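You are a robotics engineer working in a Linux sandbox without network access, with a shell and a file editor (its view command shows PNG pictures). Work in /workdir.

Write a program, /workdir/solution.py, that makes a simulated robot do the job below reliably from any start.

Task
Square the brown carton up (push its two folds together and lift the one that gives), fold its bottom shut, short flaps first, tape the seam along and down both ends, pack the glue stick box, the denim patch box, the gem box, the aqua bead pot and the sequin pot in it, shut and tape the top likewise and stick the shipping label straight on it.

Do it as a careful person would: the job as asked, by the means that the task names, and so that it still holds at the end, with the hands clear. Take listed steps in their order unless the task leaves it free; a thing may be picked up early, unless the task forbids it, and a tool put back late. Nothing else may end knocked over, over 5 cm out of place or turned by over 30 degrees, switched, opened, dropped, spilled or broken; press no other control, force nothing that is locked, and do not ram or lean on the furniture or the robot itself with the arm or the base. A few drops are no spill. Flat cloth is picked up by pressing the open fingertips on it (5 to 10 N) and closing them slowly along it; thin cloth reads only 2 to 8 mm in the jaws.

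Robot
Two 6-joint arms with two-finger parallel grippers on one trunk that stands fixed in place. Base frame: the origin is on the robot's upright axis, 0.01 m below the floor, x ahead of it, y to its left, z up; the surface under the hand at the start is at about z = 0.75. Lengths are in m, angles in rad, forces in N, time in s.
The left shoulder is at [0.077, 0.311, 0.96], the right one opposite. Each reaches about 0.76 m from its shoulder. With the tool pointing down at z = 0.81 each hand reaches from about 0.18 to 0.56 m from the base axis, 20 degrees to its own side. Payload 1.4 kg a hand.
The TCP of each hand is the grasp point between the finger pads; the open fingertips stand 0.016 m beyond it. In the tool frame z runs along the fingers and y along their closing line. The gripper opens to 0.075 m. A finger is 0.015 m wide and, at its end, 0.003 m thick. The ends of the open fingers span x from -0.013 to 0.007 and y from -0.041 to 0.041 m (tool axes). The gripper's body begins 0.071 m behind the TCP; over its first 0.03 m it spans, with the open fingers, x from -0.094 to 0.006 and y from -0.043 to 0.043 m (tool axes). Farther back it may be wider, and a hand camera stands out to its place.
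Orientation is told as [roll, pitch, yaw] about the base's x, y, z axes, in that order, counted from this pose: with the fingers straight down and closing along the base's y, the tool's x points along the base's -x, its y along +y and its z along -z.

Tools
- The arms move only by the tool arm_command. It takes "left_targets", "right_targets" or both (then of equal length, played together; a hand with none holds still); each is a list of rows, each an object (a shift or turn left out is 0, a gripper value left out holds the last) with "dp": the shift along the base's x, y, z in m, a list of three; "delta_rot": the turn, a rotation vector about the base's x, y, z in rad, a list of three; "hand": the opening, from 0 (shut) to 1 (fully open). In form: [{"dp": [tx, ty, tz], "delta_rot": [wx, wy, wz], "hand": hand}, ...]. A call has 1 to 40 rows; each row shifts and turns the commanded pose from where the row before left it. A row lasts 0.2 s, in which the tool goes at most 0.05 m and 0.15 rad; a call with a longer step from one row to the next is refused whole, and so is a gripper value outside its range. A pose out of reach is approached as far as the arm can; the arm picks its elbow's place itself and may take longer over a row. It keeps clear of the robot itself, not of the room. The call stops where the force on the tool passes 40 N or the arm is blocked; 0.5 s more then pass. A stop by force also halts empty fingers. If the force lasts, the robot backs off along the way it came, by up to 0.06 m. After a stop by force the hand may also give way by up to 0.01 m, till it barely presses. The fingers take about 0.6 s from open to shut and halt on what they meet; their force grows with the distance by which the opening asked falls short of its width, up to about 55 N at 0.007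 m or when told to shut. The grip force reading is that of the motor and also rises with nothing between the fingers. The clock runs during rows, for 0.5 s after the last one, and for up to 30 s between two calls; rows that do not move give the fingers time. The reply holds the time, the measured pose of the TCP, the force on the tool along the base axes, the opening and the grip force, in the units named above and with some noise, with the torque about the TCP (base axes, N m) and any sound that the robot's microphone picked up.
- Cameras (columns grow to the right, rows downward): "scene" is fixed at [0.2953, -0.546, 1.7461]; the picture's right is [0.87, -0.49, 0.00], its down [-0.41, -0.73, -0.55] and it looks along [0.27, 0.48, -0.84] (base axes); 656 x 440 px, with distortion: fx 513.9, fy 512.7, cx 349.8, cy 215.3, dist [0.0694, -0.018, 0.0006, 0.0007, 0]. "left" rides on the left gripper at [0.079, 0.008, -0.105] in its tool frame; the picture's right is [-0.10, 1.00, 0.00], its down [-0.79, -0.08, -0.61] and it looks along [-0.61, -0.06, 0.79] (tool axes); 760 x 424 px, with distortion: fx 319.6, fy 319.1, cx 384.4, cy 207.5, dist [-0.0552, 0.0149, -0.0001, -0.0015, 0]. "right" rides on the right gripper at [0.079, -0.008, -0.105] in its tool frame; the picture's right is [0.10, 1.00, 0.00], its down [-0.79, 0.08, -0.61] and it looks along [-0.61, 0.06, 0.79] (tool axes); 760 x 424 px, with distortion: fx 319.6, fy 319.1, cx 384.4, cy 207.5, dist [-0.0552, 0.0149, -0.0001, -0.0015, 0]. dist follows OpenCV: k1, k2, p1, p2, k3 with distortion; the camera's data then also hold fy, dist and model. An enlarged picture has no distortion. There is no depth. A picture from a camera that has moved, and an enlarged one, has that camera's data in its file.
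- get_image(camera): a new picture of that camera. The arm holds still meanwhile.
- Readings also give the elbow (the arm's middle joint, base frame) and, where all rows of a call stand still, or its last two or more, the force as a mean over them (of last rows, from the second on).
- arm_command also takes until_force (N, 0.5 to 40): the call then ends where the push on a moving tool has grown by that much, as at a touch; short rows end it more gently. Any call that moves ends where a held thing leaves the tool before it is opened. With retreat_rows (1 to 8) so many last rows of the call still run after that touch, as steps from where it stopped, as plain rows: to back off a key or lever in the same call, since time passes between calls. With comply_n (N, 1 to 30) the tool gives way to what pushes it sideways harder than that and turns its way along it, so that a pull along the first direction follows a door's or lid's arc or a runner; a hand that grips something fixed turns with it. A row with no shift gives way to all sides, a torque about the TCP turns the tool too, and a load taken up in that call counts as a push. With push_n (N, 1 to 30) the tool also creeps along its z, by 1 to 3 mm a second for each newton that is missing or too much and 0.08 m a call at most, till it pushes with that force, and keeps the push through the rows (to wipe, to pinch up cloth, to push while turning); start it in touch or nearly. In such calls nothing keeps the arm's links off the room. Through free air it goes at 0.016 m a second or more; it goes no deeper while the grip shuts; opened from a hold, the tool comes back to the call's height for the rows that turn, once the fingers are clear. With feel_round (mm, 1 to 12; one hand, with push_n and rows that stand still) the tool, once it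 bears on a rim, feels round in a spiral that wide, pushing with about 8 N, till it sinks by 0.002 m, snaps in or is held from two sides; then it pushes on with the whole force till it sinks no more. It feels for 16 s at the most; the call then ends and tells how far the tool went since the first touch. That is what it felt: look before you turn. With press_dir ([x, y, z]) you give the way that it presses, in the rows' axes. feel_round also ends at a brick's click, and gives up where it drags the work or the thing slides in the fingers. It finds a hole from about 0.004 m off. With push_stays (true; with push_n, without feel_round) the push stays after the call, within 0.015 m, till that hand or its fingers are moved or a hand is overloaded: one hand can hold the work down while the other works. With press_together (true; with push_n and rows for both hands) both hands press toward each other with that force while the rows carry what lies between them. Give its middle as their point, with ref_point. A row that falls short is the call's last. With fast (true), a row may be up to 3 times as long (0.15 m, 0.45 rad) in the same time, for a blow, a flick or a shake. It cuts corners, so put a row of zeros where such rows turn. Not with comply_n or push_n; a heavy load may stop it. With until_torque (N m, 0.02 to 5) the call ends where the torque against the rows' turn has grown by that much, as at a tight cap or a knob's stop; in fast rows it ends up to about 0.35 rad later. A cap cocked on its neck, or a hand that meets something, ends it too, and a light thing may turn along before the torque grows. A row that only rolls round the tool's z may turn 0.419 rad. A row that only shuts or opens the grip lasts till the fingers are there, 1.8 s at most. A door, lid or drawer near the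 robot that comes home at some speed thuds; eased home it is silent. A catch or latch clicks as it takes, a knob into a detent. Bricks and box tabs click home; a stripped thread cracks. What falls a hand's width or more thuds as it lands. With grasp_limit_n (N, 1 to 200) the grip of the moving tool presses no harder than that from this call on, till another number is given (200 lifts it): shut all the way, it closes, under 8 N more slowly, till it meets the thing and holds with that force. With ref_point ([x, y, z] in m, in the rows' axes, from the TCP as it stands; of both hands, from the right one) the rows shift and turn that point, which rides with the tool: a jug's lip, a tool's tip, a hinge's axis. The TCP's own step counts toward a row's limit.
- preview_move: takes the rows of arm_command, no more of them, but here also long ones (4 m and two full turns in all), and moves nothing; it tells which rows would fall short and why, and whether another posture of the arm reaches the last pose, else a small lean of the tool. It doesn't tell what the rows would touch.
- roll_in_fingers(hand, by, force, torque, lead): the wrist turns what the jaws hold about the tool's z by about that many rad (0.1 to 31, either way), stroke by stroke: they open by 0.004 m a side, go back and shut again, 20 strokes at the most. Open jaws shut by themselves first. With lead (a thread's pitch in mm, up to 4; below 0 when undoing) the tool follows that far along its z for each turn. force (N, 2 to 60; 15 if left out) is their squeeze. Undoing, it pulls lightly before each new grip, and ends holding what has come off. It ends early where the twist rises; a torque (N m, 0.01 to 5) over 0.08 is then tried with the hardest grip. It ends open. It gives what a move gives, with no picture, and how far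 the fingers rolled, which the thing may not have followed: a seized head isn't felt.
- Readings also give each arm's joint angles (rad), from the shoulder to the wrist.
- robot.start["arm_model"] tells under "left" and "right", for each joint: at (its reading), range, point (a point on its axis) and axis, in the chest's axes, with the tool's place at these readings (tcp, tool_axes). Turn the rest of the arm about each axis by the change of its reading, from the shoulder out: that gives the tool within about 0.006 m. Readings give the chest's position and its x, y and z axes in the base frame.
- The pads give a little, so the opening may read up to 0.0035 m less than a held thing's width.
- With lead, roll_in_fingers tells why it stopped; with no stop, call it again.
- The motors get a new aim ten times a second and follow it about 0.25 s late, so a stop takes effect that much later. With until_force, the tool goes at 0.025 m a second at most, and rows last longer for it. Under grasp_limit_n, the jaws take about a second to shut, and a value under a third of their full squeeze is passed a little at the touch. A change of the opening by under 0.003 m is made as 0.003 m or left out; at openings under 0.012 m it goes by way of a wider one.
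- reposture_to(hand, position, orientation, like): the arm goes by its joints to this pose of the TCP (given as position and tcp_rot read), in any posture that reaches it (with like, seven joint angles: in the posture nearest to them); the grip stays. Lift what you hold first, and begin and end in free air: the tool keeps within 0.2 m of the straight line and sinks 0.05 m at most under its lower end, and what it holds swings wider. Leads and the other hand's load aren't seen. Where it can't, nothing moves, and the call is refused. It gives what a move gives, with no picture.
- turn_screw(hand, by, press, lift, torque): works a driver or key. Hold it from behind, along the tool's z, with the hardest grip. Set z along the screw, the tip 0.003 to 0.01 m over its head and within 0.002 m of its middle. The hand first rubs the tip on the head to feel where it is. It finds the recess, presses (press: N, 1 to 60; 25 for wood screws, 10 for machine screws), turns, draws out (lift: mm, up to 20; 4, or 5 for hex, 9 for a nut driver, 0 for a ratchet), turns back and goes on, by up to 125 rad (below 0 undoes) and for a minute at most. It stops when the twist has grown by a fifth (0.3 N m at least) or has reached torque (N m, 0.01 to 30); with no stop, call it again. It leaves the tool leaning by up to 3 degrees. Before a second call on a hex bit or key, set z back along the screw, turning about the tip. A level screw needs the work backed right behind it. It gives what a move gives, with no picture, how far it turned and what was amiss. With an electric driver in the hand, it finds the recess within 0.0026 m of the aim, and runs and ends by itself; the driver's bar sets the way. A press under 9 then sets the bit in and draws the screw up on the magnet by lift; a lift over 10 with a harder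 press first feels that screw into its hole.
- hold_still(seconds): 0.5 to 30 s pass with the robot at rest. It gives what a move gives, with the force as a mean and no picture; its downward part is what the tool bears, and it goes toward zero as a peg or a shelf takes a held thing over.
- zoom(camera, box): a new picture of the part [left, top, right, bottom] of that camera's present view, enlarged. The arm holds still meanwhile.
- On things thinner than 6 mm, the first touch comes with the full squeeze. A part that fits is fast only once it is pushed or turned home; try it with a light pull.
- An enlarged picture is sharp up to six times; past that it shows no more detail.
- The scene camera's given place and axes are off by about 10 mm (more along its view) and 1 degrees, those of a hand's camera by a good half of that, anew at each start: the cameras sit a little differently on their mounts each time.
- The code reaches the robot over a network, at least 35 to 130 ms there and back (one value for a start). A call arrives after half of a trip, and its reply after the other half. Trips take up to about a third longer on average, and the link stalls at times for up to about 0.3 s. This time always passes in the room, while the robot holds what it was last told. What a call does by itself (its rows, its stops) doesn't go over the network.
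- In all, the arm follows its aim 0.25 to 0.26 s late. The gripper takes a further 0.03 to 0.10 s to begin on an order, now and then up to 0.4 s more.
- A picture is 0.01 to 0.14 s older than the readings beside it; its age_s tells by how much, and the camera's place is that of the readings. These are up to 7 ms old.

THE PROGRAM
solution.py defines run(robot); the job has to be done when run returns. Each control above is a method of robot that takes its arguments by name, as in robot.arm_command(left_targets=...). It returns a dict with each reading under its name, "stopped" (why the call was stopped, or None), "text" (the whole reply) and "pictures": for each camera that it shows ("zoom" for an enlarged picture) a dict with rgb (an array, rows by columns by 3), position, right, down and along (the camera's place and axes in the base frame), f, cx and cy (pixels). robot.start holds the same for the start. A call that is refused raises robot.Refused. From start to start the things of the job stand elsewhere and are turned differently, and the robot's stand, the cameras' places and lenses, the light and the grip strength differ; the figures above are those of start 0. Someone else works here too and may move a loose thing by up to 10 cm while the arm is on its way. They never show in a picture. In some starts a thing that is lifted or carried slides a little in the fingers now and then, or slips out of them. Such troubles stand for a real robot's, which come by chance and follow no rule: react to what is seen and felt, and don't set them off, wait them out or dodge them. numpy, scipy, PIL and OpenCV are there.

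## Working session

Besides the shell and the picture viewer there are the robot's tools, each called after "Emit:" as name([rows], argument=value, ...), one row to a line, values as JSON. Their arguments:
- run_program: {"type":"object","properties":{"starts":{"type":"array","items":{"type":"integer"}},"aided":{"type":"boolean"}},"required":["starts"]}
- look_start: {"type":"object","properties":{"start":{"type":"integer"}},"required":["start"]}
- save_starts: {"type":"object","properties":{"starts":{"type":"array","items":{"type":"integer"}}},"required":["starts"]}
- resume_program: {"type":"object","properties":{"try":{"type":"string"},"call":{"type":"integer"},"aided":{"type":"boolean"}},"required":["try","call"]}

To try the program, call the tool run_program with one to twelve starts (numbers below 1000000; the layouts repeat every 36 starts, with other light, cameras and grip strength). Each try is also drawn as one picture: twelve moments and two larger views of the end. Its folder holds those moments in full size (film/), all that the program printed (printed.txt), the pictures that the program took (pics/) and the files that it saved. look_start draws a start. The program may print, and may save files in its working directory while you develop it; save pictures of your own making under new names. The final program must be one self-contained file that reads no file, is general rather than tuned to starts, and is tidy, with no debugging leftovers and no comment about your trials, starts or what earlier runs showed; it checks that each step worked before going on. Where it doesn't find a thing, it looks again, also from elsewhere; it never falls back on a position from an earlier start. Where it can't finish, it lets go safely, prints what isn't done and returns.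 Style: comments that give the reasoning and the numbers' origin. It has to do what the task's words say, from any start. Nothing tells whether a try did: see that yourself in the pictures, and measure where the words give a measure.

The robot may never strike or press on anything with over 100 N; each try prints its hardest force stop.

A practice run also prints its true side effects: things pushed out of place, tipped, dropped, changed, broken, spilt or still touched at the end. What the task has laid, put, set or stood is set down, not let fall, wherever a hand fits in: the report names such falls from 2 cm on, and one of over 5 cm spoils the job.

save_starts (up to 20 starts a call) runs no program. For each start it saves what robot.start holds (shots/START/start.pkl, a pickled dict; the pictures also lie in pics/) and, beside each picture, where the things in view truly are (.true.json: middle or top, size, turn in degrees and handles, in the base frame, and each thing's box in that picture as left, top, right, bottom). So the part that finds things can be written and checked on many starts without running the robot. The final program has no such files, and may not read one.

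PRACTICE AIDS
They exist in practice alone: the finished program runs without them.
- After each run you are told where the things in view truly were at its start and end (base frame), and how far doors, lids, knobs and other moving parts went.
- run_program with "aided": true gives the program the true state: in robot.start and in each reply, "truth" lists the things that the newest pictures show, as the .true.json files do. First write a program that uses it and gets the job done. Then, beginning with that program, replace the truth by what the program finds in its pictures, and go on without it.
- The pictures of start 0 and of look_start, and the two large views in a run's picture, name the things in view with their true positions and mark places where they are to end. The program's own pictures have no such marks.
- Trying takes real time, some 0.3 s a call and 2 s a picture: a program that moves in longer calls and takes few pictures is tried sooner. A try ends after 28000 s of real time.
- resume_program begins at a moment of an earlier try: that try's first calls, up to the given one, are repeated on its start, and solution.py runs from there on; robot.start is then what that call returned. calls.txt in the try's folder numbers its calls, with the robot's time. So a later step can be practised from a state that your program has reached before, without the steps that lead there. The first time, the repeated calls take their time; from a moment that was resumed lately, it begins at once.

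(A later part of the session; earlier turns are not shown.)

Emit:
run_program(starts=[3033,3034,3035,3036,3037,3038,3039,3040,3041,3042,3043,3044])

```text
start 3033: the program ran to its end; ended at 2185 s after 1060 calls; force stops 0; side effects: none; picture: runs/087_start3033/film.png
truly, at the start (base frame, m): brown carton middle [0.42, 0.048, 0.744], turned -110.0 degrees; glue stick box middle [0.445, 0.298, 0.763], turned 94.0 degrees; brown carton inside top [0.379, 0.063, 0.831], turned -110.0 degrees; denim patch box middle [0.525, 0.303, 0.762], turned 94.0 degrees; gem box middle [0.607, 0.308, 0.764], turned 94.0 degrees; aqua bead pot middle [0.688, 0.268, 0.77], turned 94.0 degrees; sequin pot middle [0.682, 0.358, 0.77], turned 94.0 degrees; shipping label middle [0.556, -0.303, 0.818], turned -103.0 degrees; brown carton back bottom flap middle [0.273, -0.079, 0.754], turned to 0.0 degrees (shut 90.0, open 0.0); brown carton back wall middle [0.361, -0.111, 0.754], turned to 178.0 degrees (shut 90.0, open 0.0); brown carton front bottom flap middle [0.332, 0.08, 0.744], turned to 0.0 degrees (shut 90.0, open 0.0); brown carton back top flap middle [0.449, -0.144, 0.754], turned to 0.0 degrees (shut 90.0, open 0.0); brown carton left bottom flap middle [0.348, 0.112, 0.751], turned to 0.0 degrees (shut 90.0, open 0.0); brown carton left wall middle [0.433, 0.081, 0.751], turned to 2.0 degrees (shut 90.0, open 0.0); brown carton front top flap middle [0.508, 0.015, 0.744], turned to 0.0 degrees (shut 90.0, open 0.0); brown carton left top flap middle [0.517, 0.05, 0.751], turned to 0.0 degrees (shut 90.0, open 0.0)
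truly, at the end (base frame, m): brown carton middle [0.4, 0.032, 0.795], turned 100.0 degrees; shipping label middle [0.446, 0.009, 0.848], turned 9.0 degrees; red tape gun middle [0.312, -0.369, 0.772], turned -6.0 degrees; brown carton right wall middle [0.465, 0.165, 0.795], turned to 91.0 degrees (shut 90.0, open 0.0); label feeder middle [0.582, -0.309, 0.78], turned -103.0 degrees; yellow backdrop cloth middle [0.529, -0.687, 0.769], its own corners [[0.477, -0.577, 0.743], [0.536, -0.644, 0.743], [0.584, -0.747, 0.771], [0.574, -0.638, 0.76]], 18% lying open; brown carton right top flap middle [0.471, 0.123, 0.842], turned to 89.9 degrees (shut 90.0, open 0.0); order board middle [0.565, 0.305, 0.747], turned 94.0 degrees; denim shorts middle [0.623, 0.531, 0.776], its own corners (two of the hem, then the upper outer ends) [[0.608, 0.487, 0.744], [0.738, 0.482, 0.744], [0.748, 0.586, 0.748], [0.603, 0.627, 0.745]], the middle of its top edge [0.701, 0.543, 0.744], 18% lying open
truly, parts that move: brown carton back bottom flap turns from 90 (shut) to 0 (open) degrees: 0 at the start, -7.1 to 90.3 on the way, 90 at the end; brown carton back wall turns from 90 (shut) to 0 (open) degrees: 178 at the start, 45.7 to 178 on the way, 89 at the end; brown carton front bottom flap turns from 90 (shut) to 0 (open) degrees: 0 at the start, -2.1 to 90.3 on the way, 90 at the end; brown carton back top flap turns from 90 (shut) to 0 (open) degrees: 0 at the start, -8.1 to 90.3 on the way, 90.1 at the end; brown carton left bottom flap turns from 90 (shut) to 0 (open) degrees: 0 at the start, -0.7 to 148.2 on the way, 89.7 at the end; brown carton left wall turns from 90 (shut) to 0 (open) degrees: 2 at the start, 2 to 134.3 on the way, 91 at the end; brown carton front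 top flap turns from 90 (shut) to 0 (open) degrees: 0 at the start, -0.3 to 90.3 on the way, 90.1 at the end; brown carton left top flap turns from 90 (shut) to 0 (open) degrees: 0 at the start, -51.6 to 136.1 on the way, 89.9 at the end
The carton is packed, taped and labelled.

start 3034: the program ran to its end; ended at 2115 s after 1017 calls; force stops 0; side effects: none; picture: runs/087_start3034/film.png
truly, at the start (base frame, m): brown carton middle [0.385, -0.013, 0.736], turned -93.0 degrees; glue stick box middle [0.489, 0.232, 0.754], turned -95.0 degrees; brown carton inside top [0.34, -0.01, 0.823], turned -93.0 degrees; denim patch box middle [0.41, 0.239, 0.753], turned -95.0 degrees; gem box middle [0.328, 0.246, 0.755], turned -95.0 degrees; aqua bead pot middle [0.254, 0.298, 0.761], turned -95.0 degrees; sequin pot middle [0.246, 0.208, 0.761], turned -95.0 degrees; shipping label middle [0.551, -0.361, 0.81], turned -94.0 degrees; brown carton front bottom flap middle [0.291, -0.007, 0.736], turned to 0.0 degrees (shut 90.0, open 0.0); brown carton left bottom flap middle [0.297, 0.028, 0.743], turned to 0.0 degrees (shut 90.0, open 0.0); brown carton back bottom flap middle [0.281, -0.177, 0.746], turned to 0.0 degrees (shut 90.0, open 0.0); brown carton left wall middle [0.387, 0.023, 0.743], turned to 2.0 degrees (shut 90.0, open 0.0); order board middle [0.37, 0.243, 0.738], turned -95.0 degrees; brown carton back wall middle [0.375, -0.182, 0.746], turned to 178.0 degrees (shut 90.0, open 0.0); brown carton right bottom flap middle [0.283, -0.212, 0.739], turned to -0.0 degrees (shut 90.0, open 0.0); brown carton right wall middle [0.373, -0.217, 0.739], turned to 2.0 degrees (shut 90.0, open 0.0)
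truly, at the end (base frame, m): brown carton middle [0.631, 0.033, 0.787], turned -70.0 degrees; shipping label middle [0.506, -0.007, 0.839], turned 19.0 degrees; red tape gun middle [0.348, -0.474, 0.763], turned -7.0 degrees; order board middle [0.37, 0.243, 0.738], turned -95.0 degrees; denim shorts middle [0.574, 0.481, 0.768], its own corners (two of the hem, then the upper outer ends) [[0.561, 0.436, 0.736], [0.692, 0.439, 0.736], [0.695, 0.543, 0.74], [0.548, 0.576, 0.737]], the middle of its top edge [0.65, 0.498, 0.736], 18% lying open; label feeder middle [0.577, -0.363, 0.772], turned -94.0 degrees
truly, parts that move: brown carton front bottom flap turns from 90 (shut) to 0 (open) degrees: 0 at the start, -2.5 to 90.3 on the way, 90 at the end; brown carton left bottom flap turns from 90 (shut) to 0 (open) degrees: 0 at the start, -1.6 to 135.6 on the way, 89.7 at the end; brown carton back bottom flap turns from 90 (shut) to 0 (open) degrees: 0 at the start, -7.4 to 90.3 on the way, 90 at the end; brown carton left wall turns from 90 (shut) to 0 (open) degrees: 2 at the start, 2 to 134.3 on the way, 91.4 at the end; brown carton back wall turns from 90 (shut) to 0 (open) degrees: 178 at the start, 45.7 to 178 on the way, 88.6 at the end; brown carton right bottom flap turns from 90 (shut) to 0 (open) degrees: -0 at the start, -0 to 141.7 on the way, 89.7 at the end; brown carton right wall turns from 90 (shut) to 0 (open) degrees: 2 at the start, 2 to 134.3 on the way, 91.4 at the end; brown carton left top flap turns from 90 (shut) to 0 (open) degrees: 0 at the start, -53.2 to 141.4 on the way, 89.9 at the end
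The carton is packed, taped and labelled.

start 3035: the program ran to its end; ended at 2185 s after 1022 calls; force stops 0; side effects: none; picture: runs/087_start3035/film.png
truly, at the start (base frame, m): brown carton middle [0.372, 0.126, 0.732], turned -84.0 degrees; glue stick box middle [0.217, 0.349, 0.75], turned 96.0 degrees; brown carton inside top [0.328, 0.121, 0.819], turned -84.0 degrees; denim patch box middle [0.297, 0.358, 0.749], turned 96.0 degrees; gem box middle [0.378, 0.367, 0.751], turned 96.0 degrees; aqua bead pot middle [0.461, 0.331, 0.757], turned 96.0 degrees; sequin pot middle [0.451, 0.421, 0.757], turned 96.0 degrees; shipping label middle [0.61, -0.197, 0.805], turned -84.0 degrees; brown carton back bottom flap middle [0.296, -0.053, 0.742], turned to 0.0 degrees (shut 90.0, open 0.0); brown carton front bottom flap middle [0.279, 0.116, 0.732], turned to 0.0 degrees (shut 90.0, open 0.0); order board middle [0.337, 0.362, 0.734], turned 96.0 degrees; brown carton left bottom flap middle [0.279, 0.152, 0.739], turned to 0.0 degrees (shut 90.0, open 0.0); brown carton back wall middle [0.39, -0.043, 0.742], turned to 178.0 degrees (shut 90.0, open 0.0); brown carton left wall middle [0.369, 0.161, 0.739], turned to 2.0 degrees (shut 90.0, open 0.0); brown carton back top flap middle [0.483, -0.034, 0.742], turned to 0.0 degrees (shut 90.0, open 0.0); brown carton front top flap middle [0.465, 0.135, 0.732], turned to 0.0 degrees (shut 90.0, open 0.0)
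truly, at the end (base frame, m): brown carton middle [0.418, -0.02, 0.783], turned 135.0 degrees; shipping label middle [0.453, 0.009, 0.835], turned -133.0 degrees; order board middle [0.337, 0.362, 0.734], turned 96.0 degrees; red tape gun middle [0.399, -0.287, 0.759], turned 6.0 degrees; denim shorts middle [0.49, 0.639, 0.764], its own corners (two of the hem, then the upper outer ends) [[0.484, 0.593, 0.732], [0.612, 0.615, 0.731], [0.6, 0.719, 0.736], [0.45, 0.729, 0.732]], the middle of its top edge [0.563, 0.667, 0.732], 18% lying open; brown carton right wall middle [0.393, 0.127, 0.783], turned to 90.4 degrees (shut 90.0, open 0.0); brown carton right top flap middle [0.423, 0.096, 0.829], turned to 89.9 degrees (shut 90.0, open 0.0)
truly, parts that move: brown carton back bottom flap turns from 90 (shut) to 0 (open) degrees: 0 at the start, -7.1 to 90.3 on the way, 90 at the end; brown carton front bottom flap turns from 90 (shut) to 0 (open) degrees: 0 at the start, -2.8 to 90.3 on the way, 90 at the end; brown carton left bottom flap turns from 90 (shut) to 0 (open) degrees: 0 at the start, -0.6 to 150.3 on the way, 89.7 at the end; brown carton back wall turns from 90 (shut) to 0 (open) degrees: 178 at the start, 45 to 178 on the way, 89.6 at the end; brown carton left wall turns from 90 (shut) to 0 (open) degrees: 2 at the start, 2 to 135 on the way, 90.4 at the end; brown carton back top flap turns from 90 (shut) to 0 (open) degrees: 0 at the start, -0.8 to 90 on the way, 89.8 at the end; brown carton front top flap turns from 90 (shut) to 0 (open) degrees: 0 at the start, -7.6 to 90.3 on the way, 90.1 at the end; brown carton left top flap turns from 90 (shut) to 0 (open) degrees: 0 at the start, -53.6 to 141.3 on the way, 89.9 at the end
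The carton is packed, taped and labelled.

start 3036: the program ran to its end; ended at 1822 s after 914 calls; force stops 0; side effects: none; picture: runs/087_start3036/film.png
truly, at the start (base frame, m): brown carton middle [0.424, -0.03, 0.74], turned -83.0 degrees; glue stick box middle [0.563, 0.27, 0.759], turned -80.0 degrees; brown carton inside top [0.38, -0.036, 0.827], turned -83.0 degrees; denim patch box middle [0.484, 0.256, 0.758], turned -80.0 degrees; gem box middle [0.403, 0.241, 0.76], turned -80.0 degrees; aqua bead pot middle [0.318, 0.272, 0.766], turned -80.0 degrees; sequin pot middle [0.335, 0.183, 0.766], turned -80.0 degrees; shipping label middle [0.634, -0.335, 0.814], turned -83.0 degrees; brown carton front bottom flap middle [0.331, -0.042, 0.74], turned to 0.0 degrees (shut 90.0, open 0.0); brown carton left bottom flap middle [0.33, -0.007, 0.747], turned to 0.0 degrees (shut 90.0, open 0.0); order board middle [0.445, 0.249, 0.743], turned -80.0 degrees; brown carton back bottom flap middle [0.353, -0.21, 0.75], turned to 0.0 degrees (shut 90.0, open 0.0); brown carton left wall middle [0.419, 0.005, 0.747], turned to 2.0 degrees (shut 90.0, open 0.0); brown carton right bottom flap middle [0.362, -0.245, 0.743], turned to -0.0 degrees (shut 90.0, open 0.0); brown carton back wall middle [0.446, -0.198, 0.75], turned to 178.0 degrees (shut 90.0, open 0.0); brown carton right wall middle [0.451, -0.233, 0.743], turned to 2.0 degrees (shut 90.0, open 0.0)
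truly, at the end (base frame, m): brown carton middle [0.497, -0.021, 0.791], turned -35.0 degrees; shipping label middle [0.451, -0.035, 0.844], turned -125.0 degrees; red tape gun middle [0.421, -0.441, 0.768], turned 10.0 degrees; order board middle [0.445, 0.249, 0.743], turned -80.0 degrees; brown carton back wall middle [0.398, -0.164, 0.791], turned to 90.7 degrees (shut 90.0, open 0.0); brown carton back top flap middle [0.423, -0.128, 0.842], turned to 90.1 degrees (shut 90.0, open 0.0); brown carton right top flap middle [0.512, -0.138, 0.838], turned to 89.8 degrees (shut 90.0, open 0.0)
truly, parts that move: brown carton front bottom flap turns from 90 (shut) to 0 (open) degrees: 0 at the start, -2.9 to 90.3 on the way, 90 at the end; brown carton left bottom flap turns from 90 (shut) to 0 (open) degrees: 0 at the start, 0 to 151.3 on the way, 89.7 at the end; brown carton back bottom flap turns from 90 (shut) to 0 (open) degrees: 0 at the start, -7.7 to 90.3 on the way, 90 at the end; brown carton left wall turns from 90 (shut) to 0 (open) degrees: 2 at the start, 2 to 135 on the way, 89.3 at the end; brown carton right bottom flap turns from 90 (shut) to 0 (open) degrees: -0 at the start, -0.5 to 149.3 on the way, 89.7 at the end; brown carton back wall turns from 90 (shut) to 0 (open) degrees: 178 at the start, 45 to 178 on the way, 90.7 at the end; brown carton right wall turns from 90 (shut) to 0 (open) degrees: 2 at the start, 2 to 135 on the way, 89.3 at the end; brown carton front top flap turns from 90 (shut) to 0 (open) degrees: 0 at the start, -6.9 to 90.3 on the way, 89.8 at the end
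The carton is packed, taped and labelled.

start 3037: the program ran to its end; ended at 1924 s after 1028 calls; force stops 0; side effects: none; picture: runs/087_start3037/film.png
truly, at the start (base frame, m): brown carton middle [0.418, 0.033, 0.732], turned -94.0 degrees; glue stick box middle [0.547, 0.284, 0.751], turned -94.0 degrees; brown carton inside top [0.374, 0.036, 0.819], turned -94.0 degrees; denim patch box middle [0.468, 0.29, 0.75], turned -94.0 degrees; gem box middle [0.386, 0.296, 0.752], turned -94.0 degrees; aqua bead pot middle [0.312, 0.347, 0.758], turned -94.0 degrees; sequin pot middle [0.305, 0.257, 0.758], turned -94.0 degrees; shipping label middle [0.595, -0.327, 0.806], turned -94.0 degrees; brown carton back bottom flap middle [0.312, -0.13, 0.742], turned to 0.0 degrees (shut 90.0, open 0.0); brown carton front bottom flap middle [0.325, 0.04, 0.732], turned to 0.0 degrees (shut 90.0, open 0.0); brown carton left bottom flap middle [0.331, 0.074, 0.739], turned to 0.0 degrees (shut 90.0, open 0.0); brown carton right bottom flap middle [0.313, -0.165, 0.735], turned to -0.0 degrees (shut 90.0, open 0.0); brown carton back wall middle [0.405, -0.137, 0.742], turned to 178.0 degrees (shut 90.0, open 0.0); brown carton left wall middle [0.421, 0.068, 0.739], turned to 2.0 degrees (shut 90.0, open 0.0); brown carton right wall middle [0.403, -0.172, 0.735], turned to 2.0 degrees (shut 90.0, open 0.0); order board middle [0.428, 0.293, 0.735], turned -94.0 degrees
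truly, at the end (base frame, m): brown carton middle [0.418, 0.033, 0.732], turned -94.0 degrees; glue stick box middle [0.547, 0.284, 0.751], turned -94.0 degrees; brown carton inside top [0.374, 0.036, 0.819], turned -94.0 degrees; denim patch box middle [0.468, 0.29, 0.75], turned -94.0 degrees; gem box middle [0.386, 0.296, 0.752], turned -94.0 degrees; aqua bead pot middle [0.312, 0.347, 0.758], turned -94.0 degrees; sequin pot middle [0.305, 0.257, 0.758], turned -94.0 degrees; shipping label middle [0.595, -0.327, 0.806], turned -94.0 degrees; red tape gun middle [0.366, -0.379, 0.76], turned -4.0 degrees; order board middle [0.428, 0.293, 0.735], turned -94.0 degrees; brown carton right bottom flap middle [0.313, -0.165, 0.735], turned to -0.0 degrees (shut 90.0, open 0.0); brown carton right wall middle [0.403, -0.172, 0.735], turned to 2.0 degrees (shut 90.0, open 0.0); brown carton back bottom flap middle [0.312, -0.13, 0.742], turned to 0.0 degrees (shut 90.0, open 0.0); denim shorts middle [0.625, 0.517, 0.764], its own corners (two of the hem, then the upper outer ends) [[0.611, 0.473, 0.732], [0.741, 0.472, 0.732], [0.748, 0.576, 0.736], [0.602, 0.613, 0.733]], the middle of its top edge [0.702, 0.532, 0.732], 18% lying open; brown carton back wall middle [0.405, -0.137, 0.742], turned to 178.0 degrees (shut 90.0, open 0.0); label feeder middle [0.621, -0.329, 0.768], turned -94.0 degrees
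truly, parts that move: brown carton back bottom flap turns from 90 (shut) to 0 (open) degrees: 0 at the start, 0 to 0 on the way, 0 at the end; brown carton front bottom flap turns from 90 (shut) to 0 (open) degrees: 0 at the start, 0 to 0 on the way, 0 at the end; brown carton left bottom flap turns from 90 (shut) to 0 (open) degrees: 0 at the start, 0 to 0 on the way, 0 at the end; brown carton right bottom flap turns from 90 (shut) to 0 (open) degrees: -0 at the start, -0 to -0 on the way, -0 at the end; brown carton back wall turns from 90 (shut) to 0 (open) degrees: 178 at the start, 178 to 178 on the way, 178 at the end; brown carton left wall turns from 90 (shut) to 0 (open) degrees: 2 at the start, 2 to 2 on the way, 2 at the end; brown carton right wall turns from 90 (shut) to 0 (open) degrees: 2 at the start, 2 to 2 on the way, 2 at the end; brown carton back top flap turns from 90 (shut) to 0 (open) degrees: 0 at the start, 0 to 0 on the way, 0 at the end
While finding the things: the gem box and the glue stick box can't be seen.
While finding the things: the gem box and the glue stick box can't be seen.
While finding the things: the gem box and the glue stick box can't be seen.
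While finding the things: the gem box and the glue stick box can't be seen.
While finding the things: the gem box and the glue stick box can't be seen.
While finding the things: the gem box and the glue stick box can't be seen.
While finding the things: the gem box and the glue stick box can't be seen.
Not done: finding the things, laying the tape gun ready, squaring the carton up, folding the short bottom flaps, folding the long bottom flaps, taping the bottom, turning the carton over, packing, folding the short top flaps, folding the long top flaps, taping the top, sticking the label on.

start 3038: the program ran to its end; ended at 1839 s after 927 calls; force stops 0; side effects: none; picture: runs/087_start3038/film.png
truly, at the start (base frame, m): brown carton middle [0.422, 0.011, 0.751], turned -104.0 degrees; glue stick box middle [0.433, 0.254, 0.769], turned 94.0 degrees; brown carton inside top [0.379, 0.022, 0.838], turned -104.0 degrees; denim patch box middle [0.513, 0.26, 0.768], turned 94.0 degrees; gem box middle [0.595, 0.266, 0.77], turned 94.0 degrees; aqua bead pot middle [0.676, 0.227, 0.776], turned 94.0 degrees; sequin pot middle [0.669, 0.317, 0.776], turned 94.0 degrees; shipping label middle [0.64, -0.319, 0.825], turned -93.0 degrees; brown carton back bottom flap middle [0.291, -0.132, 0.761], turned to 0.0 degrees (shut 90.0, open 0.0); brown carton front bottom flap middle [0.331, 0.033, 0.751], turned to 0.0 degrees (shut 90.0, open 0.0); brown carton left bottom flap middle [0.343, 0.067, 0.758], turned to 0.0 degrees (shut 90.0, open 0.0); brown carton right bottom flap middle [0.286, -0.167, 0.754], turned to -0.0 degrees (shut 90.0, open 0.0); brown carton back wall middle [0.382, -0.154, 0.761], turned to 178.0 degrees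 (shut 90.0, open 0.0); brown carton left wall middle [0.431, 0.045, 0.758], turned to 2.0 degrees (shut 90.0, open 0.0); brown carton right wall middle [0.374, -0.188, 0.754], turned to 2.0 degrees (shut 90.0, open 0.0); order board middle [0.553, 0.263, 0.753], turned 94.0 degrees
truly, at the end (base frame, m): brown carton middle [0.505, -0.007, 0.802], turned -43.0 degrees; shipping label middle [0.45, -0.012, 0.855], turned -133.0 degrees; red tape gun middle [0.417, -0.422, 0.778], turned -12.0 degrees; brown carton back wall middle [0.382, -0.13, 0.802], turned to 88.6 degrees (shut 90.0, open 0.0); brown carton back top flap middle [0.412, -0.099, 0.852], turned to 90.1 degrees (shut 90.0, open 0.0); order board middle [0.553, 0.263, 0.753], turned 94.0 degrees; brown carton right top flap middle [0.501, -0.122, 0.849], turned to 89.8 degrees (shut 90.0, open 0.0); denim shorts middle [0.633, 0.513, 0.783], its own corners (two of the hem, then the upper outer ends) [[0.621, 0.468, 0.751], [0.751, 0.474, 0.751], [0.752, 0.578, 0.755], [0.604, 0.607, 0.752]], the middle of its top edge [0.709, 0.532, 0.751], 18% lying open
truly, parts that move: brown carton back bottom flap turns from 90 (shut) to 0 (open) degrees: 0 at the start, -7.4 to 90.5 on the way, 90 at the end; brown carton front bottom flap turns from 90 (shut) to 0 (open) degrees: 0 at the start, -3.6 to 90.5 on the way, 90 at the end; brown carton left bottom flap turns from 90 (shut) to 0 (open) degrees: 0 at the start, -0.9 to 151.4 on the way, 89.7 at the end; brown carton right bottom flap turns from 90 (shut) to 0 (open) degrees: -0 at the start, -0 to 153.5 on the way, 89.7 at the end; brown carton back wall turns from 90 (shut) to 0 (open) degrees: 178 at the start, 45.1 to 178 on the way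, 88.6 at the end; brown carton left wall turns from 90 (shut) to 0 (open) degrees: 2 at the start, 2 to 134.9 on the way, 91.4 at the end; brown carton right wall turns from 90 (shut) to 0 (open) degrees: 2 at the start, 2 to 134.9 on the way, 91.4 at the end; brown carton back top flap turns from 90 (shut) to 0 (open) degrees: 0 at the start, -0.2 to 90.3 on the way, 90.1 at the end
The carton is packed, taped and labelled.

start 3039: the program ran to its end; ended at 2381 s after 1095 calls; force stops 0; side effects: none; picture: runs/087_start3039/film.png
truly, at the start (base frame, m): brown carton middle [0.377, 0.097, 0.746], turned -86.0 degrees; glue stick box middle [0.472, 0.344, 0.764], turned -88.0 degrees; brown carton inside top [0.332, 0.093, 0.832], turned -86.0 degrees; denim patch box middle [0.392, 0.34, 0.763], turned -88.0 degrees; gem box middle [0.31, 0.337, 0.765], turned -88.0 degrees; aqua bead pot middle [0.23, 0.379, 0.771], turned -88.0 degrees; sequin pot middle [0.234, 0.289, 0.771], turned -88.0 degrees; shipping label middle [0.6, -0.207, 0.819], turned -87.0 degrees; brown carton back bottom flap middle [0.296, -0.08, 0.756], turned to 0.0 degrees (shut 90.0, open 0.0); brown carton front bottom flap middle [0.283, 0.09, 0.746], turned to 0.0 degrees (shut 90.0, open 0.0); brown carton back wall middle [0.39, -0.073, 0.756], turned to 178.0 degrees (shut 90.0, open 0.0); brown carton left bottom flap middle [0.284, 0.125, 0.753], turned to 0.0 degrees (shut 90.0, open 0.0); brown carton left wall middle [0.374, 0.132, 0.753], turned to 2.0 degrees (shut 90.0, open 0.0); brown carton back top flap middle [0.483, -0.065, 0.756], turned to 0.0 degrees (shut 90.0, open 0.0); brown carton front top flap middle [0.47, 0.104, 0.746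], turned to 0.0 degrees (shut 90.0, open 0.0); brown carton left top flap middle [0.464, 0.139, 0.753], turned to 0.0 degrees (shut 90.0, open 0.0)
truly, at the end (base frame, m): brown carton middle [0.549, 0.099, 0.796], turned -68.0 degrees; shipping label middle [0.425, 0.053, 0.849], turned -158.0 degrees; order board middle [0.352, 0.339, 0.748], turned -88.0 degrees; red tape gun middle [0.378, -0.338, 0.773], turned -5.0 degrees; denim shorts middle [0.507, 0.593, 0.777], its own corners (two of the hem, then the upper outer ends) [[0.5, 0.547, 0.745], [0.629, 0.565, 0.745], [0.62, 0.669, 0.75], [0.471, 0.684, 0.746]], the middle of its top edge [0.581, 0.619, 0.745], 18% lying open; brown carton left wall middle [0.423, 0.178, 0.796], turned to 89.3 degrees (shut 90.0, open 0.0); brown carton left top flap middle [0.439, 0.138, 0.843], turned to 89.8 degrees (shut 90.0, open 0.0)
truly, parts that move: brown carton back bottom flap turns from 90 (shut) to 0 (open) degrees: 0 at the start, -7.8 to 90.3 on the way, 90 at the end; brown carton front bottom flap turns from 90 (shut) to 0 (open) degrees: 0 at the start, -2.7 to 90.3 on the way, 90 at the end; brown carton back wall turns from 90 (shut) to 0 (open) degrees: 178 at the start, 45 to 178 on the way, 90.7 at the end; brown carton left bottom flap turns from 90 (shut) to 0 (open) degrees: 0 at the start, 0 to 145 on the way, 89.7 at the end; brown carton left wall turns from 90 (shut) to 0 (open) degrees: 2 at the start, 2 to 135 on the way, 89.3 at the end; brown carton back top flap turns from 90 (shut) to 0 (open) degrees: 0 at the start, -1.4 to 90.3 on the way, 90.1 at the end; brown carton front top flap turns from 90 (shut) to 0 (open) degrees: 0 at the start, -7.4 to 90.3 on the way, 90.1 at the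 end; brown carton left top flap turns from 90 (shut) to 0 (open) degrees: 0 at the start, -53.8 to 141.4 on the way, 89.8 at the end
The carton is packed, taped and labelled.

start 3040: the program ran to its end; ended at 1994 s after 992 calls; force stops 0; side effects: none; picture: runs/087_start3040/film.png
truly, at the start (base frame, m): brown carton middle [0.387, 0.022, 0.735], turned -88.0 degrees; glue stick box middle [0.292, 0.296, 0.753], turned 89.0 degrees; brown carton inside top [0.342, 0.021, 0.821], turned -88.0 degrees; denim patch box middle [0.372, 0.295, 0.752], turned 89.0 degrees; gem box middle [0.454, 0.294, 0.754], turned 89.0 degrees; aqua bead pot middle [0.531, 0.248, 0.76], turned 89.0 degrees; sequin pot middle [0.532, 0.338, 0.76], turned 89.0 degrees; shipping label middle [0.613, -0.261, 0.808], turned -84.0 degrees; red tape gun middle [0.413, -0.39, 0.762], turned 16.0 degrees; order board middle [0.412, 0.295, 0.737], turned 89.0 degrees; brown carton left bottom flap middle [0.296, 0.054, 0.742], turned to 0.0 degrees (shut 90.0, open 0.0); brown carton left wall middle [0.386, 0.057, 0.742], turned to 2.0 degrees (shut 90.0, open 0.0); brown carton right wall middle [0.393, -0.183, 0.738], turned to 2.0 degrees (shut 90.0, open 0.0); brown carton right bottom flap middle [0.303, -0.186, 0.738], turned to -0.0 degrees (shut 90.0, open 0.0); brown carton right top flap middle [0.483, -0.18, 0.738], turned to -0.0 degrees (shut 90.0, open 0.0); brown carton left top flap middle [0.476, 0.06, 0.742], turned to 0.0 degrees (shut 90.0, open 0.0)
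truly, at the end (base frame, m): brown carton middle [0.516, 0.028, 0.785], turned -35.0 degrees; shipping label middle [0.414, -0.06, 0.838], turned -125.0 degrees; red tape gun middle [0.411, -0.391, 0.762], turned 16.0 degrees; order board middle [0.412, 0.295, 0.737], turned 89.0 degrees; denim shorts middle [0.504, 0.565, 0.766], its own corners (two of the hem, then the upper outer ends) [[0.498, 0.519, 0.734], [0.626, 0.542, 0.734], [0.613, 0.646, 0.739], [0.463, 0.655, 0.735]], the middle of its top edge [0.576, 0.594, 0.734], 18% lying open; brown carton back wall middle [0.419, -0.116, 0.785], turned to 90.5 degrees (shut 90.0, open 0.0)
truly, parts that move: brown carton left bottom flap turns from 90 (shut) to 0 (open) degrees: 0 at the start, -1.3 to 150.9 on the way, 89.7 at the end; brown carton left wall turns from 90 (shut) to 0 (open) degrees: 2 at the start, 2 to 134 on the way, 89.5 at the end; brown carton right wall turns from 90 (shut) to 0 (open) degrees: 2 at the start, 2 to 134 on the way, 89.5 at the end; brown carton right bottom flap turns from 90 (shut) to 0 (open) degrees: -0 at the start, -0 to 142.5 on the way, 89.7 at the end; brown carton right top flap turns from 90 (shut) to 0 (open) degrees: -0 at the start, -51.8 to 136 on the way, 89.9 at the end; brown carton left top flap turns from 90 (shut) to 0 (open) degrees: 0 at the start, -53.5 to 141.3 on the way, 89.9 at the end; brown carton back wall turns from 90 (shut) to 0 (open) degrees: 178 at the start, 46 to 178 on the way, 90.5 at the end; brown carton back bottom flap turns from 90 (shut) to 0 (open) degrees: 0 at the start, -8.2 to 90.3 on the way, 90 at the end
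The carton is packed, taped and labelled.

start 3041: the program ran to its end; ended at 3282 s after 1585 calls; force stops 0; side effects: order sticks was dropped, not set down; glue stick box was let fall 17 cm into its place; picture: runs/087_start3041/film.png
truly, at the start (base frame, m): brown carton middle [0.475, 0.101, 0.748], turned -80.0 degrees; glue stick box middle [0.552, 0.352, 0.766], turned -98.0 degrees; brown carton inside top [0.431, 0.093, 0.834], turned -80.0 degrees; denim patch box middle [0.473, 0.363, 0.765], turned -98.0 degrees; gem box middle [0.391, 0.374, 0.767], turned -98.0 degrees; aqua bead pot middle [0.32, 0.43, 0.773], turned -98.0 degrees; sequin pot middle [0.308, 0.341, 0.773], turned -98.0 degrees; shipping label middle [0.672, -0.239, 0.821], turned -84.0 degrees; order board middle [0.433, 0.369, 0.75], turned -98.0 degrees; brown carton front bottom flap middle [0.382, 0.084, 0.748], turned to 0.0 degrees (shut 90.0, open 0.0); brown carton back bottom flap middle [0.413, -0.083, 0.757], turned to 0.0 degrees (shut 90.0, open 0.0); brown carton left bottom flap middle [0.38, 0.119, 0.754], turned to 0.0 degrees (shut 90.0, open 0.0); brown carton right bottom flap middle [0.423, -0.117, 0.751], turned to -0.0 degrees (shut 90.0, open 0.0); brown carton back wall middle [0.505, -0.067, 0.757], turned to 178.0 degrees (shut 90.0, open 0.0); brown carton left wall middle [0.468, 0.135, 0.754], turned to 2.0 degrees (shut 90.0, open 0.0); brown carton right wall middle [0.511, -0.101, 0.751], turned to 2.0 degrees (shut 90.0, open 0.0)
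truly, at the end (base frame, m): brown carton middle [0.478, -0.105, 0.798], turned -66.0 degrees; glue stick box middle [0.457, -0.184, 0.765], turned -68.0 degrees; denim patch box middle [0.409, -0.058, 0.786], turned -68.0 degrees; gem box middle [0.397, -0.23, 0.766], turned 114.0 degrees; aqua bead pot middle [0.466, -0.215, 0.796], turned 97.0 degrees; sequin pot middle [0.441, -0.108, 0.778], turned -113.0 degrees; shipping label middle [0.672, -0.239, 0.821], turned -84.0 degrees; brown carton back top flap middle [0.319, -0.171, 0.892], turned to 1.4 degrees (shut 90.0, open 0.0); order board middle [0.433, 0.369, 0.75], turned -98.0 degrees; brown carton right top flap middle [0.432, -0.211, 0.858], turned to 72.7 degrees (shut 90.0, open 0.0); brown carton right wall middle [0.448, -0.25, 0.798], turned to 91.8 degrees (shut 90.0, open 0.0); brown carton back wall middle [0.318, -0.171, 0.798], turned to 88.2 degrees (shut 90.0, open 0.0); red tape gun middle [0.463, -0.31, 0.775], turned 2.0 degrees; brown carton right bottom flap middle [0.431, -0.21, 0.751], turned to 89.7 degrees (shut 90.0, open 0.0); brown carton back bottom flap middle [0.357, -0.154, 0.748], turned to 90.0 degrees (shut 90.0, open 0.0); brown carton front top flap middle [0.478, -0.105, 0.892], turned to 0.3 degrees (shut 90.0, open 0.0)
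truly, parts that move: brown carton front bottom flap turns from 90 (shut) to 0 (open) degrees: 0 at the start, -2.8 to 90.4 on the way, 90 at the end; brown carton back bottom flap turns from 90 (shut) to 0 (open) degrees: 0 at the start, -7.1 to 90.4 on the way, 90 at the end; brown carton left bottom flap turns from 90 (shut) to 0 (open) degrees: 0 at the start, -1 to 151.8 on the way, 89.7 at the end; brown carton right bottom flap turns from 90 (shut) to 0 (open) degrees: -0 at the start, -0.9 to 136.3 on the way, 89.7 at the end; brown carton back wall turns from 90 (shut) to 0 (open) degrees: 178 at the start, 45 to 178 on the way, 88.2 at the end; brown carton left wall turns from 90 (shut) to 0 (open) degrees: 2 at the start, 2 to 135 on the way, 91.8 at the end; brown carton right wall turns from 90 (shut) to 0 (open) degrees: 2 at the start, 2 to 135 on the way, 91.8 at the end; brown carton left top flap turns from 90 (shut) to 0 (open) degrees: 0 at the start, -53.7 to 113.2 on the way, 68 at the end
While taping the bottom: a move was cut short (stopped in row 7 (right hand): the held thing left the tool; the commanded pose is now the measured one).
While packing: the glue stick box is no longer in the left hand.
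While folding the short top flaps: a short flap springs back.
While folding the short top flaps: a short flap springs back.
While folding the short top flaps: a short flap springs back.
While folding the short top flaps: a short flap springs back.
While folding the short top flaps: a short flap springs back.
While folding the short top flaps: a short flap springs back.
While folding the short top flaps: a short flap springs back.
Not done: setting the glue stick box down (it lies as it fell), folding the short top flaps, folding the long top flaps, taping the top, sticking the label on.

start 3042: the program ran to its end; ended at 1955 s after 930 calls; force stops 0; side effects: none; picture: runs/087_start3042/film.png
truly, at the start (base frame, m): brown carton middle [0.465, -0.026, 0.749], turned -97.0 degrees; glue stick box middle [0.618, 0.223, 0.768], turned -101.0 degrees; brown carton inside top [0.42, -0.02, 0.836], turned -97.0 degrees; denim patch box middle [0.54, 0.238, 0.767], turned -101.0 degrees; gem box middle [0.46, 0.254, 0.769], turned -101.0 degrees; aqua bead pot middle [0.392, 0.313, 0.775], turned -101.0 degrees; sequin pot middle [0.374, 0.225, 0.775], turned -101.0 degrees; shipping label middle [0.723, -0.356, 0.823], turned -90.0 degrees; order board middle [0.501, 0.246, 0.752], turned -101.0 degrees; brown carton back bottom flap middle [0.35, -0.182, 0.759], turned to 0.0 degrees (shut 90.0, open 0.0); brown carton front bottom flap middle [0.372, -0.014, 0.749], turned to 0.0 degrees (shut 90.0, open 0.0); brown carton left bottom flap middle [0.38, 0.021, 0.756], turned to 0.0 degrees (shut 90.0, open 0.0); brown carton right bottom flap middle [0.349, -0.218, 0.752], turned to -0.0 degrees (shut 90.0, open 0.0); brown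 carton left wall middle [0.469, 0.009, 0.756], turned to 2.0 degrees (shut 90.0, open 0.0); brown carton back wall middle [0.443, -0.194, 0.759], turned to 178.0 degrees (shut 90.0, open 0.0); brown carton right wall middle [0.438, -0.229, 0.752], turned to 2.0 degrees (shut 90.0, open 0.0)
truly, at the end (base frame, m): brown carton middle [0.501, -0.034, 0.8], turned -42.0 degrees; shipping label middle [0.388, -0.108, 0.853], turned -132.0 degrees; red tape gun middle [0.5, -0.431, 0.777], turned 16.0 degrees; brown carton back wall middle [0.382, -0.161, 0.8], turned to 89.4 degrees (shut 90.0, open 0.0); brown carton back top flap middle [0.411, -0.129, 0.851], turned to 90.2 degrees (shut 90.0, open 0.0); order board middle [0.501, 0.246, 0.752], turned -101.0 degrees; brown carton right top flap middle [0.5, -0.15, 0.847], turned to 89.9 degrees (shut 90.0, open 0.0); brown carton right wall middle [0.531, -0.18, 0.8], turned to 90.6 degrees (shut 90.0, open 0.0); brown carton back bottom flap middle [0.411, -0.129, 0.749], turned to 90.0 degrees (shut 90.0, open 0.0)
truly, parts that move: brown carton back bottom flap turns from 90 (shut) to 0 (open) degrees: 0 at the start, -7.1 to 90.3 on the way, 90 at the end; brown carton front bottom flap turns from 90 (shut) to 0 (open) degrees: 0 at the start, -2.9 to 90.3 on the way, 90 at the end; brown carton left bottom flap turns from 90 (shut) to 0 (open) degrees: 0 at the start, 0 to 144.7 on the way, 89.7 at the end; brown carton right bottom flap turns from 90 (shut) to 0 (open) degrees: -0 at the start, -0 to 146.2 on the way, 89.7 at the end; brown carton left wall turns from 90 (shut) to 0 (open) degrees: 2 at the start, 2 to 135 on the way, 90.6 at the end; brown carton back wall turns from 90 (shut) to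 0 (open) degrees: 178 at the start, 45 to 178 on the way, 89.4 at the end; brown carton right wall turns from 90 (shut) to 0 (open) degrees: 2 at the start, 2 to 135 on the way, 90.6 at the end; brown carton back top flap turns from 90 (shut) to 0 (open) degrees: 0 at the start, -0.6 to 90.3 on the way, 90.2 at the end
The carton is packed, taped and labelled.

start 3043: the program ran to its end; ended at 1869 s after 930 calls; force stops 0; side effects: none; picture: runs/087_start3043/film.png
truly, at the start (base frame, m): brown carton middle [0.491, 0.066, 0.74], turned -68.0 degrees; glue stick box middle [0.636, 0.333, 0.759], turned -88.0 degrees; brown carton inside top [0.45, 0.049, 0.827], turned -68.0 degrees; denim patch box middle [0.556, 0.331, 0.758], turned -88.0 degrees; gem box middle [0.474, 0.328, 0.76], turned -88.0 degrees; aqua bead pot middle [0.395, 0.371, 0.766], turned -88.0 degrees; sequin pot middle [0.398, 0.281, 0.766], turned -88.0 degrees; shipping label middle [0.709, -0.255, 0.814], turned -96.0 degrees; brown carton front bottom flap middle [0.404, 0.031, 0.74], turned to 0.0 degrees (shut 90.0, open 0.0); brown carton left bottom flap middle [0.395, 0.066, 0.747], turned to 0.0 degrees (shut 90.0, open 0.0); brown carton back bottom flap middle [0.466, -0.127, 0.75], turned to 0.0 degrees (shut 90.0, open 0.0); order board middle [0.516, 0.33, 0.743], turned -88.0 degrees; brown carton right bottom flap middle [0.483, -0.158, 0.743], turned to -0.0 degrees (shut 90.0, open 0.0); brown carton left wall middle [0.478, 0.099, 0.747], turned to 2.0 degrees (shut 90.0, open 0.0); brown carton back wall middle [0.553, -0.092, 0.75], turned to 178.0 degrees (shut 90.0, open 0.0); brown carton left top flap middle [0.562, 0.131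, 0.747], turned to 0.0 degrees (shut 90.0, open 0.0)
truly, at the end (base frame, m): brown carton middle [0.5, -0.012, 0.791], turned -39.0 degrees; shipping label middle [0.445, -0.026, 0.844], turned -131.0 degrees; red tape gun middle [0.481, -0.349, 0.768], turned 4.0 degrees; order board middle [0.516, 0.33, 0.743], turned -88.0 degrees; brown carton back wall middle [0.39, -0.147, 0.791], turned to 90.3 degrees (shut 90.0, open 0.0); brown carton back top flap middle [0.418, -0.114, 0.842], turned to 90.1 degrees (shut 90.0, open 0.0); brown carton right top flap middle [0.506, -0.13, 0.838], turned to 89.8 degrees (shut 90.0, open 0.0)
truly, parts that move: brown carton front bottom flap turns from 90 (shut) to 0 (open) degrees: 0 at the start, -2.8 to 90.4 on the way, 90 at the end; brown carton left bottom flap turns from 90 (shut) to 0 (open) degrees: 0 at the start, 0 to 150 on the way, 89.7 at the end; brown carton back bottom flap turns from 90 (shut) to 0 (open) degrees: 0 at the start, -7.9 to 90.3 on the way, 90 at the end; brown carton right bottom flap turns from 90 (shut) to 0 (open) degrees: -0 at the start, -1 to 148.4 on the way, 89.7 at the end; brown carton left wall turns from 90 (shut) to 0 (open) degrees: 2 at the start, 2 to 135 on the way, 89.7 at the end; brown carton back wall turns from 90 (shut) to 0 (open) degrees: 178 at the start, 45 to 178 on the way, 90.3 at the end; brown carton left top flap turns from 90 (shut) to 0 (open) degrees: 0 at the start, -53.8 to 141.4 on the way, 89.8 at the end; brown carton right wall turns from 90 (shut) to 0 (open) degrees: 2 at the start, 2 to 135 on the way, 89.7 at the end
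The carton is packed, taped and labelled.

start 3044: the program ran to its end; ended at 1965 s after 925 calls; force stops 0; side effects: none; picture: runs/087_start3044/film.png
truly, at the start (base frame, m): brown carton middle [0.374, 0.073, 0.734], turned -70.0 degrees; glue stick box middle [0.466, 0.358, 0.752], turned -87.0 degrees; brown carton inside top [0.332, 0.058, 0.82], turned -70.0 degrees; denim patch box middle [0.386, 0.353, 0.751], turned -87.0 degrees; gem box middle [0.304, 0.348, 0.753], turned -87.0 degrees; aqua bead pot middle [0.224, 0.389, 0.759], turned -87.0 degrees; sequin pot middle [0.229, 0.299, 0.759], turned -87.0 degrees; shipping label middle [0.647, -0.211, 0.807], turned -80.0 degrees; brown carton left bottom flap middle [0.278, 0.075, 0.74], turned to 0.0 degrees (shut 90.0, open 0.0); brown carton front bottom flap middle [0.286, 0.041, 0.734], turned to 0.0 degrees (shut 90.0, open 0.0); brown carton left wall middle [0.362, 0.106, 0.74], turned to 2.0 degrees (shut 90.0, open 0.0); order board middle [0.346, 0.351, 0.736], turned -87.0 degrees; brown carton back bottom flap middle [0.344, -0.119, 0.743], turned to 0.0 degrees (shut 90.0, open 0.0); brown carton back wall middle [0.432, -0.087, 0.743], turned to 178.0 degrees (shut 90.0, open 0.0); brown carton right bottom flap middle [0.36, -0.15, 0.737], turned to -0.0 degrees (shut 90.0, open 0.0); brown carton left top flap middle [0.446, 0.137, 0.74], turned to 0.0 degrees (shut 90.0, open 0.0)
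truly, at the end (base frame, m): brown carton middle [0.498, 0.066, 0.784], turned -39.0 degrees; shipping label middle [0.446, 0.055, 0.837], turned -129.0 degrees; order board middle [0.346, 0.351, 0.736], turned -87.0 degrees; red tape gun middle [0.43, -0.312, 0.761], turned 2.0 degrees; denim shorts middle [0.515, 0.607, 0.765], its own corners (two of the hem, then the upper outer ends) [[0.51, 0.561, 0.733], [0.638, 0.584, 0.733], [0.625, 0.688, 0.737], [0.475, 0.697, 0.734]], the middle of its top edge [0.588, 0.636, 0.733], 18% lying open
truly, parts that move: brown carton left bottom flap turns from 90 (shut) to 0 (open) degrees: 0 at the start, -0.8 to 135.8 on the way, 89.7 at the end; brown carton front bottom flap turns from 90 (shut) to 0 (open) degrees: 0 at the start, -3.5 to 90.3 on the way, 90 at the end; brown carton left wall turns from 90 (shut) to 0 (open) degrees: 2 at the start, 2 to 135 on the way, 91.4 at the end; brown carton back bottom flap turns from 90 (shut) to 0 (open) degrees: 0 at the start, -8.2 to 90.3 on the way, 90 at the end; brown carton back wall turns from 90 (shut) to 0 (open) degrees: 178 at the start, 45 to 178 on the way, 88.6 at the end; brown carton right bottom flap turns from 90 (shut) to 0 (open) degrees: -0 at the start, -1 to 147 on the way, 89.7 at the end; brown carton left top flap turns from 90 (shut) to 0 (open) degrees: 0 at the start, -52.6 to 141.4 on the way, 89.8 at the end; brown carton front top flap turns from 90 (shut) to 0 (open) degrees: 0 at the start, -8.7 to 90.3 on the way, 89.9 at the end
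The carton is packed, taped and labelled.
```

```bash
cd /workdir && ls runs/087_start3037 runs/087_start3037/pics | head -60 && cat runs/087_start3037/printed.txt && cat runs/087_start3037/calls.txt | head -60
```

```text
runs/087_start3037:
calls.txt
film
film.png
pics
printed.txt
solution.py

runs/087_start3037/pics:
000_left.json
000_left.png
000_right.json
000_right.png
000_scene.json
000_scene.png
010_left.json
010_left.png
011_right.json
011_right.png
016_left.json
016_left.png
017_right.json
017_right.png
022_left.json
022_left.png
023_right.json
023_right.png
028_left.json
028_left.png
029_right.json
029_right.png
034_left.json
034_left.png
035_right.json
035_right.png
040_left.json
040_left.png
041_right.json
041_right.png
046_left.json
046_left.png
047_right.json
047_right.png
052_left.json
052_left.png
053_right.json
053_right.png
060_left.json
060_left.png
061_right.json
061_right.png
068_left.json
068_left.png
069_right.json
069_right.png
074_left.json
074_left.png
075_right.json
075_right.png
080_left.json
While finding the things: the gem box and the glue stick box can't be seen.
While finding the things: the gem box and the glue stick box can't be seen.
While finding the things: the gem box and the glue stick box can't be seen.
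While finding the things: the gem box and the glue stick box can't be seen.
While finding the things: the gem box and the glue stick box can't be seen.
While finding the things: the gem box and the glue stick box can't be seen.
While finding the things: the gem box and the glue stick box can't be seen.
Not done: finding the things, laying the tape gun ready, squaring the carton up, folding the short bottom flaps, folding the long bottom flaps, taping the bottom, turning the carton over, packing, folding the short top flaps, folding the long top flaps, taping the top, sticking the label on.
1 2.0 s arm_command
2 5.7 s arm_command
3 6.9 s arm_command
4 8.8 s arm_command
5 9.9 s arm_command
6 12.0 s arm_command
7 13.0 s hold_still
8 13.1 s get_image
9 13.2 s get_image
10 15.2 s arm_command
11 17.3 s arm_command
12 18.3 s hold_still
13 18.4 s get_image
14 18.5 s get_image
15 22.0 s arm_command
16 25.2 s arm_command
17 26.3 s hold_still
18 26.4 s get_image
19 26.5 s get_image
20 28.1 s arm_command
21 29.7 s arm_command
22 30.8 s hold_still
23 30.8 s get_image
24 30.9 s get_image
25 33.8 s arm_command
26 36.6 s arm_command
27 37.7 s hold_still
28 37.7 s get_image
29 37.8 s get_image
30 39.4 s arm_command
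31 41.1 s arm_command
32 42.1 s hold_still
33 42.2 s get_image
34 42.3 s get_image
35 44.9 s arm_command
36 47.5 s arm_command
37 48.6 s hold_still
38 48.7 s get_image
39 48.8 s get_image
40 51.2 s arm_command
41 53.6 s arm_command
42 54.7 s hold_still
43 54.8 s get_image
44 54.9 s get_image
45 59.5 s arm_command
46 66.0 s arm_command
47 69.0 s arm_command
48 70.1 s hold_still
49 70.1 s get_image
50 70.2 s get_image
51 73.5 s arm_command
52 76.6 s arm_command
53 79.7 s arm_command
54 80.7 s hold_still
55 80.8 s get_image
56 80.9 s get_image
57 84.1 s arm_command
58 87.4 s arm_command
59 88.4 s hold_still
60 88.7 s get_image
```

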